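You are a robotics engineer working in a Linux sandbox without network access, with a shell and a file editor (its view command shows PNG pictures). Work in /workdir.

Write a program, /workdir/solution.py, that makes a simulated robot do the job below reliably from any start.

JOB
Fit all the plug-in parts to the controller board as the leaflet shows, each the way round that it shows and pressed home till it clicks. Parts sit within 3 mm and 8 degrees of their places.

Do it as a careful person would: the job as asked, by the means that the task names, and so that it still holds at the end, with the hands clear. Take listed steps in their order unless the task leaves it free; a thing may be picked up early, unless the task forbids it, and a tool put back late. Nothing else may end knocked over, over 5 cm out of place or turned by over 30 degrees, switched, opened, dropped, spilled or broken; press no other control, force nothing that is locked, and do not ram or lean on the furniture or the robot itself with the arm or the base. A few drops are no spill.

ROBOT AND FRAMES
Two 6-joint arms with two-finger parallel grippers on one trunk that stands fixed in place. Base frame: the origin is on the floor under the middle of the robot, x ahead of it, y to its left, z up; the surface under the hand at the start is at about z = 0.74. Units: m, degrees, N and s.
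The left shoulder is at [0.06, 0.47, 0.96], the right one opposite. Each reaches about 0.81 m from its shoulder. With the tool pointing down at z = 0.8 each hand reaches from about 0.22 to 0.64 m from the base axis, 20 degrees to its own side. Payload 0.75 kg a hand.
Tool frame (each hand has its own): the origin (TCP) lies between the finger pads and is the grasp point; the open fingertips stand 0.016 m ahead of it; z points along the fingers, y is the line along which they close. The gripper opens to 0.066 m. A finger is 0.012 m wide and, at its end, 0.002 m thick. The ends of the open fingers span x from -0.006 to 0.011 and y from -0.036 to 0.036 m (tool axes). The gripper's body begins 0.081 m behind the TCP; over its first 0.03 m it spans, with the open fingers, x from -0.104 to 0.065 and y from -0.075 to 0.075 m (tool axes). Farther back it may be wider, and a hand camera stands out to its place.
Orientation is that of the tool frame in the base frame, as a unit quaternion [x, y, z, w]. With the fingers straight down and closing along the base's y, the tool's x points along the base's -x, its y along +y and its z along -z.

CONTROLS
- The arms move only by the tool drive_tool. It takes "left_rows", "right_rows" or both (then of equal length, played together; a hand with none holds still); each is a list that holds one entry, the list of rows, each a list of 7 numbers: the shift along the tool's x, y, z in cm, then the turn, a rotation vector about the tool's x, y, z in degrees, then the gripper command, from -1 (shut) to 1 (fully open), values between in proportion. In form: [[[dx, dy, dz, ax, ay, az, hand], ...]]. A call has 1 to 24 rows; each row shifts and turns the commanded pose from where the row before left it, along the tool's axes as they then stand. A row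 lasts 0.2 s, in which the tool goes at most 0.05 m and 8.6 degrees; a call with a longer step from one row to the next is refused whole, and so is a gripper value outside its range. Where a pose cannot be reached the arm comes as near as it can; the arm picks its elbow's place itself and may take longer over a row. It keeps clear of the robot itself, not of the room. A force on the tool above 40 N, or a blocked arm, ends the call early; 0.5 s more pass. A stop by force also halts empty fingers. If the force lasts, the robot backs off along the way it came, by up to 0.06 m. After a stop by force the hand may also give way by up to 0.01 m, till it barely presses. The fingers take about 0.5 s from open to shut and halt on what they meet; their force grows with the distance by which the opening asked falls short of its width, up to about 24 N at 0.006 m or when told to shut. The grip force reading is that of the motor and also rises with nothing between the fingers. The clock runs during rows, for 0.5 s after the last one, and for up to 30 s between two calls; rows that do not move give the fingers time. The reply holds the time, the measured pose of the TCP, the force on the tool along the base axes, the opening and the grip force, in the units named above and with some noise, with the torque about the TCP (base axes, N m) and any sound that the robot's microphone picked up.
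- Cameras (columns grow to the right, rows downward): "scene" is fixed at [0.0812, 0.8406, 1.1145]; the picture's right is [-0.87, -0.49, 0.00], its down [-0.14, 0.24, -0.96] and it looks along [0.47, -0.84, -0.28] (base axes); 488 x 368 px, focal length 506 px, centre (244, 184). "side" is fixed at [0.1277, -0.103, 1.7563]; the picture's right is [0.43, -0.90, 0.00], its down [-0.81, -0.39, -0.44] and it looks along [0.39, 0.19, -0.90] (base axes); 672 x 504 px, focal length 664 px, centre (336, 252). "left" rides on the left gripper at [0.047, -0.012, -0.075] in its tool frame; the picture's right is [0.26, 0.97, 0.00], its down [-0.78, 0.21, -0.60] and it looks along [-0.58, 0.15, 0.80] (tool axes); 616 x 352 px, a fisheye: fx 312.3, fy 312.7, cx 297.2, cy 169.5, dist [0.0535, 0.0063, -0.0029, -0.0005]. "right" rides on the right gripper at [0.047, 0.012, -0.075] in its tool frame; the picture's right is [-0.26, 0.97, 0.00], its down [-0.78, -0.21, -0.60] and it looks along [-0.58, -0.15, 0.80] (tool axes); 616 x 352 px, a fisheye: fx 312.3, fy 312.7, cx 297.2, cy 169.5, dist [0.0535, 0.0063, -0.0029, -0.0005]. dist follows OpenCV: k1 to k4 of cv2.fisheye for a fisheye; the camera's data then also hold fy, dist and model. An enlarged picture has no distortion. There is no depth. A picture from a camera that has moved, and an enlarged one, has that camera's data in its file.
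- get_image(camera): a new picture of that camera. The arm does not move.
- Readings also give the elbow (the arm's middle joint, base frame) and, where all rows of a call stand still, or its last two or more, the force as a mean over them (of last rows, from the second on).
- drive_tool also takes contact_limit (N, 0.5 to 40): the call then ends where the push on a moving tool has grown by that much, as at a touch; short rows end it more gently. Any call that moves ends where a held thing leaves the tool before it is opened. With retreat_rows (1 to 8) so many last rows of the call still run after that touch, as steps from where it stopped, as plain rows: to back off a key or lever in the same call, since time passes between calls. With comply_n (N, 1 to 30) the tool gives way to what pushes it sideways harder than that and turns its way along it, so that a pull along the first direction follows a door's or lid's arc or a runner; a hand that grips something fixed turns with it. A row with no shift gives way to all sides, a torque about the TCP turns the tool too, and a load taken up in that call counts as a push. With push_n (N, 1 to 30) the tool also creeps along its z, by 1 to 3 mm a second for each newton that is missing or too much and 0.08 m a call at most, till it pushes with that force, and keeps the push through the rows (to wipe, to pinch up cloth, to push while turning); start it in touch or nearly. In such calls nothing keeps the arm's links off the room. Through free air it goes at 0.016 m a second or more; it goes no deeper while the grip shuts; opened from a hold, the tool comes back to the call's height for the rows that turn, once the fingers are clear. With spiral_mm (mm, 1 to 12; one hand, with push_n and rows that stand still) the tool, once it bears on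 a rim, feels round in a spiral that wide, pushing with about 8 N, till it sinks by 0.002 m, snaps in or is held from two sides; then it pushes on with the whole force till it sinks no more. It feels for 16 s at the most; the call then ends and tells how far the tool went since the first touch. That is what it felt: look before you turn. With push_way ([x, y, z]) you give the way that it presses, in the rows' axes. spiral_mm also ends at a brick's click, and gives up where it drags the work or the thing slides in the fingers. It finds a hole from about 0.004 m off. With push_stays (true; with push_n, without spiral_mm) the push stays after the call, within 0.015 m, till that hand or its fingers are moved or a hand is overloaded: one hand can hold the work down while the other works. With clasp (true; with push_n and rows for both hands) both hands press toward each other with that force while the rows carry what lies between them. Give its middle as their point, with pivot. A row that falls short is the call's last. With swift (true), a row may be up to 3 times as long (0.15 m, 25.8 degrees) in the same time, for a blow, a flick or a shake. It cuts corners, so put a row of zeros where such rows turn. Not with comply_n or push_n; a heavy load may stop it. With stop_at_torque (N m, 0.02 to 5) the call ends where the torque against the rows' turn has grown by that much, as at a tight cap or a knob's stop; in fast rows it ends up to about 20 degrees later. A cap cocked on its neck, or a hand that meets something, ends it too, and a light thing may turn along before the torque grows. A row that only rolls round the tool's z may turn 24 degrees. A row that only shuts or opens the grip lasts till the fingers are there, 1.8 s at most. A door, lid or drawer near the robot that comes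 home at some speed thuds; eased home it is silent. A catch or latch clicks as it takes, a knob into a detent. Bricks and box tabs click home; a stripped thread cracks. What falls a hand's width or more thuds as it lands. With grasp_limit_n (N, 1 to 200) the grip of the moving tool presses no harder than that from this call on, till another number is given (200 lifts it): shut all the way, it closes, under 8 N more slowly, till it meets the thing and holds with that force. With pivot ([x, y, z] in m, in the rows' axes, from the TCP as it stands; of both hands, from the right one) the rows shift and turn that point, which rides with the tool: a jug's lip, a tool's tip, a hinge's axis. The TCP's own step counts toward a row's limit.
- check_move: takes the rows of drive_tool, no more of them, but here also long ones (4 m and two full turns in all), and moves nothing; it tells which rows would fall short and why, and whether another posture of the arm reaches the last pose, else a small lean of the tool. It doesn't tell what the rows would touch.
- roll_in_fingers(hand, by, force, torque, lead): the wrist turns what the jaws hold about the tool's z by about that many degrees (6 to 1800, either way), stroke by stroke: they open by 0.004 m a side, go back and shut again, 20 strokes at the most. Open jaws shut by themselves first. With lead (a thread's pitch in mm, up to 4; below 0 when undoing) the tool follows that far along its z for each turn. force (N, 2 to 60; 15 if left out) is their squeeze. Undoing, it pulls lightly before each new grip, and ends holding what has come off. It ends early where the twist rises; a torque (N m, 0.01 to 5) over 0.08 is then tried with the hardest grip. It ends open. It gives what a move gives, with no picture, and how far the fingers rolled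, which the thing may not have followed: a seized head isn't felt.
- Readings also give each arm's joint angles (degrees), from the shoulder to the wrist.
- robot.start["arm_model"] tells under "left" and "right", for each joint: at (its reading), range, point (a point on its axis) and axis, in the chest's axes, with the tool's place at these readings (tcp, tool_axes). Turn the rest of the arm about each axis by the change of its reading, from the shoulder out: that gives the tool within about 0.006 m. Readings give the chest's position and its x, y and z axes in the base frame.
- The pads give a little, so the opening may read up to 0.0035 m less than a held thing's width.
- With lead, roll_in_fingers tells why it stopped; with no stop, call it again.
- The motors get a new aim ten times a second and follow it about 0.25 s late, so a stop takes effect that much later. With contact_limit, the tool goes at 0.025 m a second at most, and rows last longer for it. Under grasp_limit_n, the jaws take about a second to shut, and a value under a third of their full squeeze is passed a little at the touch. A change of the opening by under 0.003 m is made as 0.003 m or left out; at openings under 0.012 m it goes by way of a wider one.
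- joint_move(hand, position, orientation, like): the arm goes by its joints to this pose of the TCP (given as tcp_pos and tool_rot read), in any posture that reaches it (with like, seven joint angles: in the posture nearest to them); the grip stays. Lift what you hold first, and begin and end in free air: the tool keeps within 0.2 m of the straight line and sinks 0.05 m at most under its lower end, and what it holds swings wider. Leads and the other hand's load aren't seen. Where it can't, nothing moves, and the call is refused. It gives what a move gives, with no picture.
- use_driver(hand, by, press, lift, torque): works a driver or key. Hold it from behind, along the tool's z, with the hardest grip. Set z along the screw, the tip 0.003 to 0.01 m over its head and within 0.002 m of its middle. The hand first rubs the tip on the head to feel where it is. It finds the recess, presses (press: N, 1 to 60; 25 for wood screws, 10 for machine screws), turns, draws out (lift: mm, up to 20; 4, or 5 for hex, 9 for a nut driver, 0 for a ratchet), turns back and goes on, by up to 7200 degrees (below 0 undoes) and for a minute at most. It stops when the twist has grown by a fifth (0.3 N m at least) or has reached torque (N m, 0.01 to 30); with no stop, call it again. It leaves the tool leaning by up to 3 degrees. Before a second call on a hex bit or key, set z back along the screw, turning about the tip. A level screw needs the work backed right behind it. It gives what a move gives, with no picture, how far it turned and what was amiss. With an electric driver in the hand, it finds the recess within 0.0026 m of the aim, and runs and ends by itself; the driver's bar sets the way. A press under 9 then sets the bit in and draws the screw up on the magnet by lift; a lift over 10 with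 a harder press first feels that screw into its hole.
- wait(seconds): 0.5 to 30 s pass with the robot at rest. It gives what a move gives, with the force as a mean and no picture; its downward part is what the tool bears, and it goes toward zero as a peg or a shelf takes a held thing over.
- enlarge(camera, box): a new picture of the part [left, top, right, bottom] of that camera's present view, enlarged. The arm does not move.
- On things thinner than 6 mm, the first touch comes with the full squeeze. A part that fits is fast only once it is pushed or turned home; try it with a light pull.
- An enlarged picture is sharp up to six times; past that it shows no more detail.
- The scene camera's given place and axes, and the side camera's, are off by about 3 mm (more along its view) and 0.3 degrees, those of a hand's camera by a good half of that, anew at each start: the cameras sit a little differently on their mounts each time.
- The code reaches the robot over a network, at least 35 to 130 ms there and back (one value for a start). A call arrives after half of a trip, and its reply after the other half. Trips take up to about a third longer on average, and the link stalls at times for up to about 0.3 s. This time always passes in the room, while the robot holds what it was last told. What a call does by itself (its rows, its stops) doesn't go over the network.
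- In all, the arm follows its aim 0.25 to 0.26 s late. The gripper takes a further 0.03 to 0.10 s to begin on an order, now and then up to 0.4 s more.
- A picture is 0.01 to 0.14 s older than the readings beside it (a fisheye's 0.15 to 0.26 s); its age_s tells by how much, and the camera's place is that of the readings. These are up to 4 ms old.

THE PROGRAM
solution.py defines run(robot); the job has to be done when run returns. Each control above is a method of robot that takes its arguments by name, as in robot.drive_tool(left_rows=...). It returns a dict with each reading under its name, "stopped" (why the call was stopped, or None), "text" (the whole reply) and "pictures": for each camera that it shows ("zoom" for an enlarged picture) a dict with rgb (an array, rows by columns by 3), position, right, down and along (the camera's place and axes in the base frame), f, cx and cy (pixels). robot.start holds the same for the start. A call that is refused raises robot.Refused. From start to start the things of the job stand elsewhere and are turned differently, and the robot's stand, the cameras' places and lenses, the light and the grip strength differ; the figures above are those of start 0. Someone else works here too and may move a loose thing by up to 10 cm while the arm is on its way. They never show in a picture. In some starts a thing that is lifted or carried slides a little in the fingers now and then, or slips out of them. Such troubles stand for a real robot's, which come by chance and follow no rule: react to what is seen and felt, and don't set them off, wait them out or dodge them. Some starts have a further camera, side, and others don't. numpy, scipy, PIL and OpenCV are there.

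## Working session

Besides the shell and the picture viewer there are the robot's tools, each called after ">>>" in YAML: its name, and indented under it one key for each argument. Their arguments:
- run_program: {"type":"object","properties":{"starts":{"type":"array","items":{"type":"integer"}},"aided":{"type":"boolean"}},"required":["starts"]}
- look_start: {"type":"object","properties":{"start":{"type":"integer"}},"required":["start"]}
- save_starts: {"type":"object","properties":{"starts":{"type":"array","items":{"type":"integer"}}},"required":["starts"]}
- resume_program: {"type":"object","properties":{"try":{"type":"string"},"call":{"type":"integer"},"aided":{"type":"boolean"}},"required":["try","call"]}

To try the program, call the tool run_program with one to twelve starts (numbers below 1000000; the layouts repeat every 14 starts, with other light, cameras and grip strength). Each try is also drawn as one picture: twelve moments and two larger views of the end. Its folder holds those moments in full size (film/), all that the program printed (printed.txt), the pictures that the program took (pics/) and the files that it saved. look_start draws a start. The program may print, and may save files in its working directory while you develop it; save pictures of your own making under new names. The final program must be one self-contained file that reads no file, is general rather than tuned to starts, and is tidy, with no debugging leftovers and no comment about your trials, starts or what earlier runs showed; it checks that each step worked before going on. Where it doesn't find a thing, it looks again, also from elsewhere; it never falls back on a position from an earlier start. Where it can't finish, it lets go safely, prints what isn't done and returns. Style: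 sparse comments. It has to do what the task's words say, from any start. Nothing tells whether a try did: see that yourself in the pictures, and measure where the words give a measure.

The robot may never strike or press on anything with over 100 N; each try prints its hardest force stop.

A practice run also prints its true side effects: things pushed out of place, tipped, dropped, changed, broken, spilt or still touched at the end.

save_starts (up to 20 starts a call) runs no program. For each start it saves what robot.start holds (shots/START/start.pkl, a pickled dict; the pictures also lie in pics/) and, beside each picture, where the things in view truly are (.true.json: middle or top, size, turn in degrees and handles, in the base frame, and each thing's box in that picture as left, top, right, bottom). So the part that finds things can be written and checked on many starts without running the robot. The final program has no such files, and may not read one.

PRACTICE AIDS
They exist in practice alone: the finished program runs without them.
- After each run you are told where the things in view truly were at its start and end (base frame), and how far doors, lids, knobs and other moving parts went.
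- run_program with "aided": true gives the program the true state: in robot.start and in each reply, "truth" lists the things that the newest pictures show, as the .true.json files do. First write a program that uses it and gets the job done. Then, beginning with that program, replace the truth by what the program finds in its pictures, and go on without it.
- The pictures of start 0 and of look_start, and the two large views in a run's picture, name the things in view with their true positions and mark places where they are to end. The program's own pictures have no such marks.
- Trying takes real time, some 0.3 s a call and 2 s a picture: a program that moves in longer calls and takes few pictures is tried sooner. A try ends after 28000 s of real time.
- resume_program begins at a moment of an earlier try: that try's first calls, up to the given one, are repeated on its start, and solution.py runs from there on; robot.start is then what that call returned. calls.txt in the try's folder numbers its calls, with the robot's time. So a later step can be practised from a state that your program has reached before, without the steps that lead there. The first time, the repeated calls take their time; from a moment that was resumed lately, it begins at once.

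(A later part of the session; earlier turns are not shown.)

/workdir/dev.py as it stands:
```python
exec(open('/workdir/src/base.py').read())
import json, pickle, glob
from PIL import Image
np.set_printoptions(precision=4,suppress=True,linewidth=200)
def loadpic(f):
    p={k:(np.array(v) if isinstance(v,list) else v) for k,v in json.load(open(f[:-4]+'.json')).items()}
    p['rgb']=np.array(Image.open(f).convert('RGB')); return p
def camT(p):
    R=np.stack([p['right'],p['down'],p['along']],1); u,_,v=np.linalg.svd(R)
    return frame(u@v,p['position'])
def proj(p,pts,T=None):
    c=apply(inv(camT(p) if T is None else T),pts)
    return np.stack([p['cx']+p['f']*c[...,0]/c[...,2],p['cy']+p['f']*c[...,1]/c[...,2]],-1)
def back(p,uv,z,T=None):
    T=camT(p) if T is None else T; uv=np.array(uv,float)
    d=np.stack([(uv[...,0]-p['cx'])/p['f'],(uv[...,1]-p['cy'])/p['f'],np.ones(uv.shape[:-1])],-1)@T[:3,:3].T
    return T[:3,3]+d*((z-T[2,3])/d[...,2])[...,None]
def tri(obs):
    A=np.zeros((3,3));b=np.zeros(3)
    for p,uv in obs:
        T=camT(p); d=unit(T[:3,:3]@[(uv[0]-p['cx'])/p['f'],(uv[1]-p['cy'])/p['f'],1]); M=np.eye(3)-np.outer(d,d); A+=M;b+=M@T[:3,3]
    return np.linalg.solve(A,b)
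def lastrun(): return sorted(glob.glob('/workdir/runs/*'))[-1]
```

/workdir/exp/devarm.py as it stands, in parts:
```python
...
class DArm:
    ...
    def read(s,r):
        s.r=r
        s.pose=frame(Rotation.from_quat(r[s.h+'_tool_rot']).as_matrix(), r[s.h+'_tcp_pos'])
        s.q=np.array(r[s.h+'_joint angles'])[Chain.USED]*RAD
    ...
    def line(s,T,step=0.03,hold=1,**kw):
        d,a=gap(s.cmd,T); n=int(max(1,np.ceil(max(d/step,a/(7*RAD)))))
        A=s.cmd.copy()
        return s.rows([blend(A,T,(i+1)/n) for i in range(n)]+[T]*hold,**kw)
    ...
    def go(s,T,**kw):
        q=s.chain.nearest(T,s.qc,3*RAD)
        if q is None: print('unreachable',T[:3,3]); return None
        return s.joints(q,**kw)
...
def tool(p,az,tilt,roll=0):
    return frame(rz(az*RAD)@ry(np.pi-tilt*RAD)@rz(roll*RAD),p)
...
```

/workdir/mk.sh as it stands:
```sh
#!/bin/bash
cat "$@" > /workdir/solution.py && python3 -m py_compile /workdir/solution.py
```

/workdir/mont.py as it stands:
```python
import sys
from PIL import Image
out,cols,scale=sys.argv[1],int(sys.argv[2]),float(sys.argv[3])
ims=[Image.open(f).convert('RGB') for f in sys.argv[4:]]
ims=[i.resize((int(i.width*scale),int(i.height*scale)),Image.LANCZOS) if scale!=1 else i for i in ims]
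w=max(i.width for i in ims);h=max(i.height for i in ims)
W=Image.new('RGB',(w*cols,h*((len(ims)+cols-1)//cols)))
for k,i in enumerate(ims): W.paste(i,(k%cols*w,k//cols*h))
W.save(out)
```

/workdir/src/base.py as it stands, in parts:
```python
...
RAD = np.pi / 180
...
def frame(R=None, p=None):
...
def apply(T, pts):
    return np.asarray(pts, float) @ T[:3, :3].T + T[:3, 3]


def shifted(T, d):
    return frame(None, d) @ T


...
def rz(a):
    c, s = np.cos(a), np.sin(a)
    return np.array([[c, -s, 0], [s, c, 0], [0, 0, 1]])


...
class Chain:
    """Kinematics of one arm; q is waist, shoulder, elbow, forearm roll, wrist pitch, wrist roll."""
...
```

>>> run_program:
  starts: [8,2,7,1]
  aided: true

```text
start 8: the program ran to its end; ended at 33 s after 28 calls; force stops 0; side effects: none; picture: runs/008_start8/film.png
truly, at the start (base frame, m): controller board middle [0.537, 0.021, 0.772], turned 133.0 degrees; red driver module middle [0.732, 0.37, 0.747], turned -10.0 degrees; heat sink middle [0.602, 0.295, 0.76], turned -85.0 degrees; green terminal plug middle [0.435, 0.315, 0.758], turned -56.0 degrees; purple driver module middle [0.705, 0.283, 0.751], turned -5.0 degrees; heat sink middle [0.603, 0.379, 0.76], turned -92.0 degrees; green terminal plug middle [0.393, 0.399, 0.746], turned -141.0 degrees; blue driver module middle [0.632, 0.245, 0.759], turned -90.0 degrees; heat sink middle [0.531, 0.247, 0.76], turned -5.0 degrees; green terminal plug middle [0.423, 0.208, 0.758], turned 124.0 degrees; yellow driver module middle [0.707, 0.218, 0.747], turned -26.0 degrees; heat sink middle [0.513, 0.215, 0.76], turned 1.0 degrees; green terminal plug middle [0.459, 0.389, 0.758], turned 169.0 degrees; teal processor module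 middle [0.649, -0.162, 0.759], turned -61.0 degrees; white regulator module middle [0.596, -0.227, 0.761], turned 136.0 degrees; orange relay middle [0.554, -0.157, 0.76], turned 6.0 degrees
truly, at the end (base frame, m): controller board middle [0.537, 0.021, 0.772], turned 133.0 degrees; red driver module middle [0.732, 0.37, 0.747], turned -10.0 degrees; heat sink middle [0.602, 0.295, 0.76], turned -85.0 degrees; green terminal plug middle [0.435, 0.315, 0.758], turned -56.0 degrees; purple driver module middle [0.705, 0.283, 0.751], turned -5.0 degrees; heat sink middle [0.603, 0.379, 0.76], turned -92.0 degrees; green terminal plug middle [0.393, 0.399, 0.746], turned -141.0 degrees; blue driver module middle [0.632, 0.245, 0.759], turned -90.0 degrees; heat sink middle [0.531, 0.247, 0.76], turned -5.0 degrees; green terminal plug middle [0.423, 0.208, 0.758], turned 124.0 degrees; yellow driver module middle [0.707, 0.218, 0.747], turned -26.0 degrees; heat sink middle [0.513, 0.215, 0.76], turned 1.0 degrees; green terminal plug middle [0.459, 0.389, 0.758], turned 169.0 degrees; teal processor module middle [0.649, -0.162, 0.759], turned -61.0 degrees; white regulator module middle [0.596, -0.227, 0.761], turned 136.0 degrees; orange relay middle [0.554, -0.157, 0.76], turned 6.0 degrees
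11:32:49 39.30548906326294

start 2: the program ran to its end; ended at 9 s after 7 calls; force stops 0; side effects: none; picture: runs/008_start2/film.png
truly, at the start (base frame, m): controller board middle [0.559, 0.03, 0.772], turned -90.0 degrees; red driver module middle [0.536, 0.391, 0.759], turned 33.0 degrees; heat sink middle [0.701, 0.425, 0.748], turned 73.0 degrees; green terminal plug middle [0.484, 0.172, 0.758], turned -130.0 degrees; purple driver module middle [0.573, 0.339, 0.759], turned -144.0 degrees; heat sink middle [0.683, 0.356, 0.76], turned 47.0 degrees; green terminal plug middle [0.421, 0.046, 0.758], turned -1.0 degrees; blue driver module middle [0.632, 0.245, 0.759], turned -90.0 degrees; heat sink middle [0.509, 0.253, 0.76], turned -48.0 degrees; green terminal plug middle [0.422, 0.371, 0.758], turned 154.0 degrees; yellow driver module middle [0.68, 0.097, 0.759], turned -88.0 degrees; heat sink middle [0.653, 0.209, 0.76], turned -132.0 degrees; green terminal plug middle [0.426, 0.111, 0.758], turned -74.0 degrees; teal processor module middle [0.617, -0.141, 0.759], turned 60.0 degrees; white regulator module middle [0.594, -0.243, 0.761], turned -59.0 degrees; orange relay middle [0.68, -0.132, 0.76], turned 105.0 degrees
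truly, at the end (base frame, m): controller board middle [0.559, 0.03, 0.772], turned -90.0 degrees; red driver module middle [0.536, 0.391, 0.759], turned 33.0 degrees; heat sink middle [0.701, 0.425, 0.748], turned 73.0 degrees; green terminal plug middle [0.484, 0.172, 0.758], turned -130.0 degrees; purple driver module middle [0.573, 0.339, 0.759], turned -144.0 degrees; heat sink middle [0.683, 0.356, 0.76], turned 47.0 degrees; green terminal plug middle [0.421, 0.046, 0.758], turned -1.0 degrees; blue driver module middle [0.632, 0.245, 0.759], turned -90.0 degrees; heat sink middle [0.509, 0.253, 0.76], turned -48.0 degrees; green terminal plug middle [0.422, 0.371, 0.758], turned 154.0 degrees; yellow driver module middle [0.68, 0.097, 0.759], turned -88.0 degrees; heat sink middle [0.653, 0.209, 0.76], turned -132.0 degrees; green terminal plug middle [0.426, 0.111, 0.758], turned -74.0 degrees; teal processor module middle [0.617, -0.141, 0.759], turned 60.0 degrees; white regulator module middle [0.594, -0.243, 0.761], turned -59.0 degrees; orange relay middle [0.68, -0.132, 0.76], turned 105.0 degrees
11:32:47 111.87967777252197

start 7: the program ran to its end; ended at 18 s after 14 calls; force stops 0; side effects: none; picture: runs/008_start7/film.png
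truly, at the start (base frame, m): controller board middle [0.559, 0.03, 0.772], turned -90.0 degrees; red driver module middle [0.658, 0.39, 0.759], turned 28.0 degrees; heat sink middle [0.593, 0.383, 0.76], turned -84.0 degrees; green terminal plug middle [0.422, 0.42, 0.75], turned -179.0 degrees; purple driver module middle [0.518, 0.274, 0.759], turned -160.0 degrees; heat sink middle [0.545, 0.348, 0.76], turned 107.0 degrees; green terminal plug middle [0.45, 0.336, 0.758], turned 109.0 degrees; blue driver module middle [0.612, 0.253, 0.759], turned 22.0 degrees; heat sink middle [0.559, 0.218, 0.76], turned -162.0 degrees; green terminal plug middle [0.423, 0.281, 0.758], turned -30.0 degrees; yellow driver module middle [0.632, 0.19, 0.759], turned -90.0 degrees; heat sink middle [0.68, 0.141, 0.76], turned -48.0 degrees; green terminal plug middle [0.447, 0.045, 0.758], turned -31.0 degrees; teal processor module middle [0.621, -0.176, 0.759], turned 83.0 degrees; white regulator module middle [0.623, -0.376, 0.749], turned 44.0 degrees; orange relay middle [0.672, 0.108, 0.76], turned -173.0 degrees
truly, at the end (base frame, m): controller board middle [0.559, 0.03, 0.772], turned -90.0 degrees; red driver module middle [0.658, 0.39, 0.759], turned 28.0 degrees; heat sink middle [0.593, 0.383, 0.76], turned -84.0 degrees; green terminal plug middle [0.422, 0.42, 0.75], turned -179.0 degrees; purple driver module middle [0.518, 0.274, 0.759], turned -160.0 degrees; heat sink middle [0.545, 0.348, 0.76], turned 107.0 degrees; green terminal plug middle [0.45, 0.336, 0.758], turned 109.0 degrees; blue driver module middle [0.612, 0.253, 0.759], turned 22.0 degrees; heat sink middle [0.559, 0.218, 0.76], turned -162.0 degrees; green terminal plug middle [0.423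, 0.281, 0.758], turned -30.0 degrees; yellow driver module middle [0.632, 0.19, 0.759], turned -90.0 degrees; heat sink middle [0.68, 0.141, 0.76], turned -48.0 degrees; green terminal plug middle [0.447, 0.045, 0.758], turned -31.0 degrees; teal processor module middle [0.621, -0.176, 0.759], turned 83.0 degrees; white regulator module middle [0.623, -0.376, 0.749], turned 44.0 degrees; orange relay middle [0.672, 0.108, 0.76], turned -173.0 degrees
11:32:46 26.503539323806763

start 1: the program ran to its end; ended at 8 s after 7 calls; force stops 0; side effects: none; picture: runs/008_start1/film.png
truly, at the start (base frame, m): controller board middle [0.562, 0.027, 0.772], turned -90.0 degrees; red driver module middle [0.711, 0.335, 0.747], turned -16.0 degrees; heat sink middle [0.65, 0.408, 0.748], turned -34.0 degrees; green terminal plug middle [0.455, 0.256, 0.758], turned -69.0 degrees; purple driver module middle [0.517, 0.366, 0.759], turned -84.0 degrees; heat sink middle [0.529, 0.414, 0.747], turned 78.0 degrees; green terminal plug middle [0.436, 0.006, 0.758], turned 4.0 degrees; blue driver module middle [0.556, 0.249, 0.759], turned 116.0 degrees; heat sink middle [0.515, 0.228, 0.76], turned 152.0 degrees; green terminal plug middle [0.455, 0.337, 0.758], turned -72.0 degrees; yellow driver module middle [0.676, 0.226, 0.759], turned 158.0 degrees; heat sink middle [0.596, 0.251, 0.76], turned -119.0 degrees; green terminal plug middle [0.376, 0.343, 0.746], turned -98.0 degrees; teal processor module middle [0.561, -0.16, 0.759], turned -163.0 degrees; white regulator module middle [0.63, -0.268, 0.761], turned -88.0 degrees; orange relay middle [0.669, -0.151, 0.76], turned -5.0 degrees
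truly, at the end (base frame, m): controller board middle [0.562, 0.027, 0.772], turned -90.0 degrees; red driver module middle [0.711, 0.335, 0.747], turned -16.0 degrees; heat sink middle [0.65, 0.408, 0.748], turned -34.0 degrees; green terminal plug middle [0.455, 0.256, 0.758], turned -69.0 degrees; purple driver module middle [0.517, 0.366, 0.759], turned -84.0 degrees; heat sink middle [0.529, 0.414, 0.747], turned 78.0 degrees; green terminal plug middle [0.436, 0.006, 0.758], turned 4.0 degrees; blue driver module middle [0.556, 0.249, 0.759], turned 116.0 degrees; heat sink middle [0.515, 0.228, 0.76], turned 152.0 degrees; green terminal plug middle [0.455, 0.337, 0.758], turned -72.0 degrees; yellow driver module middle [0.676, 0.226, 0.759], turned 158.0 degrees; heat sink middle [0.596, 0.251, 0.76], turned -119.0 degrees; green terminal plug middle [0.376, 0.343, 0.746], turned -98.0 degrees; teal processor module middle [0.561, -0.16, 0.759], turned -163.0 degrees; white regulator module middle [0.63, -0.268, 0.761], turned -88.0 degrees; orange relay middle [0.669, -0.151, 0.76], turned -5.0 degrees
11:32:49 205.6794068813324
```

```bash
cd /workdir; ds=$(ls -d runs/* | tail -4); echo $ds; fs=($(for d in $ds; do ls $d/pics/*zoom.png; done)); echo ${#fs[@]}; python3 mont.py tmp/a.png 5 0.5 ${fs[@]}
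```

```text
runs/008_start1 runs/008_start2 runs/008_start7 runs/008_start8
16
```

View /workdir/tmp/a.png

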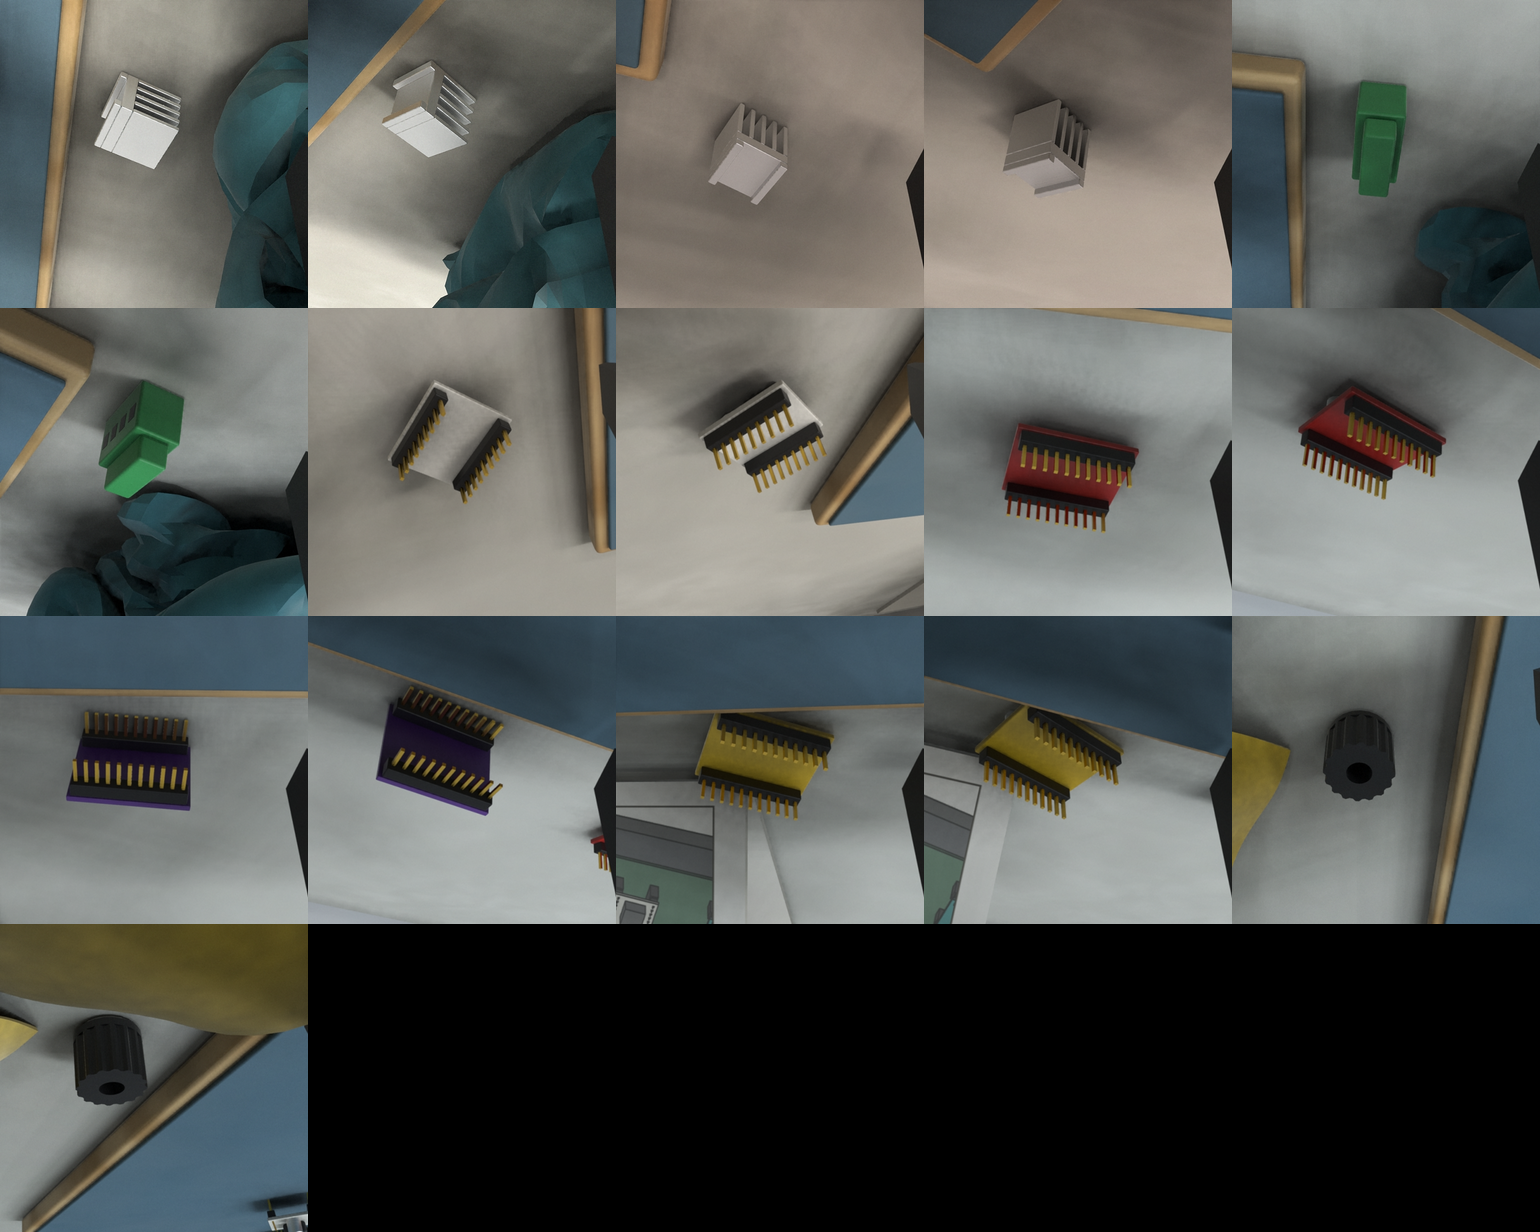

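```bash
cd /workdir
cat > exp/e3.py <<'E'
def run(robot):
    L,R=DArm(robot,'left'),DArm(robot,'right')
    R.go(tool([0.35,-0.4,1.0],0,0))
    L.go(tool([0.50,0.17,0.85],-35,0),grip=-1,hold=2)
    L.line(tool([0.50,0.17,0.78],-35,0),hold=2); print(L.pose[:3,3],L.r['left_ft_force'])
    for y in (0.15,0.135,0.12,0.10,0.08):
        L.line(tool([0.50,y,0.78],-35,0),step=0.005,hold=2); print(L.pose[:3,3],L.r['left_mean force'])
    L.line(shifted(L.cmd,[0,0.03,0]))
    L.line(shifted(L.cmd,[0,0,0.1]))
E
./mk.sh src/base.py exp/devarm.py exp/e3.py
```

```text
(no output)
```

>>> run_program:
  starts: [0]

```text
start 0: the program crashed; ended at 14 s after 7 calls; force stops 1, the hardest at 40 N; side effects: cb board is still touched; picture: runs/009_start0/film.png
truly, at the start (base frame, m): controller board middle [0.559, 0.03, 0.772], turned -90.0 degrees; red driver module middle [0.631, 0.382, 0.759], turned 159.0 degrees; heat sink middle [0.547, 0.268, 0.76], turned 129.0 degrees; green terminal plug middle [0.445, 0.16, 0.758], turned -56.0 degrees; purple driver module middle [0.617, 0.273, 0.759], turned 42.0 degrees; heat sink middle [0.673, 0.327, 0.76], turned 122.0 degrees; green terminal plug middle [0.424, 0.044, 0.758], turned 131.0 degrees; blue driver module middle [0.513, 0.221, 0.759], turned -23.0 degrees; heat sink middle [0.611, 0.216, 0.76], turned 135.0 degrees; green terminal plug middle [0.442, 0.112, 0.758], turned 76.0 degrees; yellow driver module middle [0.673, 0.24, 0.759], turned 44.0 degrees; heat sink middle [0.643, 0.169, 0.76], turned -150.0 degrees; green terminal plug middle [0.428, 0.276, 0.758], turned -90.0 degrees; teal processor module middle [0.614, -0.166, 0.759], turned 124.0 degrees; white regulator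 module middle [0.646, -0.303, 0.761], turned -125.0 degrees; orange relay middle [0.509, -0.191, 0.76], turned 132.0 degrees
truly, at the end (base frame, m): controller board middle [0.559, 0.03, 0.772], turned -90.0 degrees; red driver module middle [0.631, 0.382, 0.759], turned 159.0 degrees; heat sink middle [0.547, 0.268, 0.76], turned 129.0 degrees; green terminal plug middle [0.445, 0.16, 0.758], turned -56.0 degrees; purple driver module middle [0.617, 0.273, 0.759], turned 41.0 degrees; heat sink middle [0.673, 0.327, 0.76], turned 122.0 degrees; green terminal plug middle [0.424, 0.044, 0.758], turned 131.0 degrees; blue driver module middle [0.513, 0.221, 0.759], turned -23.0 degrees; heat sink middle [0.611, 0.216, 0.76], turned 135.0 degrees; green terminal plug middle [0.442, 0.112, 0.758], turned 76.0 degrees; yellow driver module middle [0.673, 0.24, 0.759], turned 44.0 degrees; heat sink middle [0.643, 0.169, 0.76], turned -150.0 degrees; green terminal plug middle [0.428, 0.276, 0.758], turned -90.0 degrees; teal processor module middle [0.614, -0.167, 0.759], turned 124.0 degrees; white regulator module middle [0.646, -0.303, 0.761], turned -125.0 degrees; orange relay middle [0.509, -0.191, 0.76], turned 132.0 degrees
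[0.5023 0.1695 0.7846] [0.2, -1.0, 2.2]
[0.5015 0.1533 0.7817] [-5.12, 3.59, 0.78]
[0.5021 0.1401 0.7812] [-6.11, 6.02, 1.88]
[0.5027 0.1397 0.7814] [-18.09, 17.72, 10.71]
STOP stopped in row 4 (left hand): the force on the tool passed its limit at 40 N (the readings are from after the stop); the commanded pose is now the measured one
Traceback (most recent call last):
  File "solution.py", line 206, in run
    L.line(tool([0.50,y,0.78],-35,0),step=0.005,hold=2); print(L.pose[:3,3],L.r['left_mean force'])
                                                                            ~~~^^^^^^^^^^^^^^^^^^^
KeyError: 'left_mean force'
```

```bash
cd /workdir
cat > tmp/t.py <<'E'
exec(open('dev.py').read())
s=pickle.load(open('shots/0/start.pkl','rb'))
C={h:Chain(s['arm_model'][h],np.array([0,0,.96])) for h in('left','right')}
S=dict(d1=(-80,6),d2=(-40,6),d3=(0,6),d4=(40,6),cpu=(-66,-44),reg=(-2,-44),f10=(84,50),f15=(84,10),rel=(84.5,-42),m1=(-80,53),m2=(-40,53),m3=(0,53),m4=(40,53),knob=(42,-43))
def mt(c,p,az):
    for t in range(0,75,2):
        z=rz(az)@[np.sin(t*RAD),0,-np.cos(t*RAD)]
        if np.linalg.norm(p-0.211*z-c.shoulder)<0.597: return t
    return 99
print('   ',*['%-11s'%k for k in S])
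for i in (0,4,5,6,8,9,11,12):
    b=json.load(open(f'shots/{i}/pics/000_side.true.json'))['things'][0]
    B=frame(rz(b['yaw']*RAD),b['centre'][:2]+[0.752])
    out=[]
    for k,xy in S.items():
        p=apply(B,[xy[0]/1e3,xy[1]/1e3,0.04])
        rad=min(mt(c,p,np.arctan2(*(p-c.shoulder)[1::-1])) for c in C.values())
        ax=min(mt(c,p,(b['yaw']+a)*RAD) for c in C.values() for a in (90,-90))
        ay=min(mt(c,p,(b['yaw']+a)*RAD) for c in C.values() for a in (0,180))
        out.append('%2d/%2d/%2d   '%(rad,ax,ay))
    print('%2d '%i,*out)
E
python3 tmp/t.py
```

```text
    d1          d2          d3          d4          cpu         reg         f10         f15         rel         m1          m2          m3          m4          knob       
 0   8/10/14    14/18/24    22/30/36    26/38/44     0/ 0/ 0    10/14/16    26/36/99    18/24/30     8/10/10    18/22/40    24/32/60    32/46/99    36/56/99    14/22/22   
 4  50/99/99    38/99/60    30/48/42    20/30/28    34/99/52    20/30/28     4/ 6/ 4    12/16/16     4/ 4/ 6    42/99/58    32/99/40    22/46/28    12/22/16    12/16/16   
 5   4/ 6/ 4    10/10/14    14/16/26    20/22/38     0/ 0/ 0    16/30/18    16/20/30    26/32/58    38/50/44     0/ 0/ 0     0/ 0/ 0     2/ 4/ 4     8/10/16    26/38/30   
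 6  20/22/38    18/18/26    14/16/14     2/ 8/ 2    28/36/30    10/30/12     0/ 0/ 0     0/ 0/ 0     0/ 0/ 0     8/ 8/30     4/ 6/18     2/ 2/ 8     0/ 0/ 0     0/ 0/ 0   
 8  24/24/42    24/24/28    18/24/18     6/24/ 6    38/40/38    20/40/20     0/ 0/ 0     0/ 0/ 0     0/ 0/ 0    12/12/42    10/10/28    10/10/16     6/12/ 6     8/40/ 8   
 9  40/99/66    30/99/44    22/36/30    14/20/18    28/99/36    12/22/16    12/18/18     6/ 8/ 8     0/ 0/ 0    52/99/99    40/99/62    30/54/42    20/34/30     4/ 6/ 4   
11  10/12/14    18/24/26    26/42/38    34/99/56    10/16/14    24/52/32    36/99/52    46/99/99    48/99/99     0/ 0/ 0     8/12/12    16/26/22    24/50/34    36/99/48   
12  38/99/99    28/44/52    20/28/36    14/18/24    36/99/44    18/40/24     0/ 0/ 0     6/ 8/10     0/ 0/ 0    28/48/40    18/28/28    12/16/16     4/ 4/ 6    10/16/12   
```

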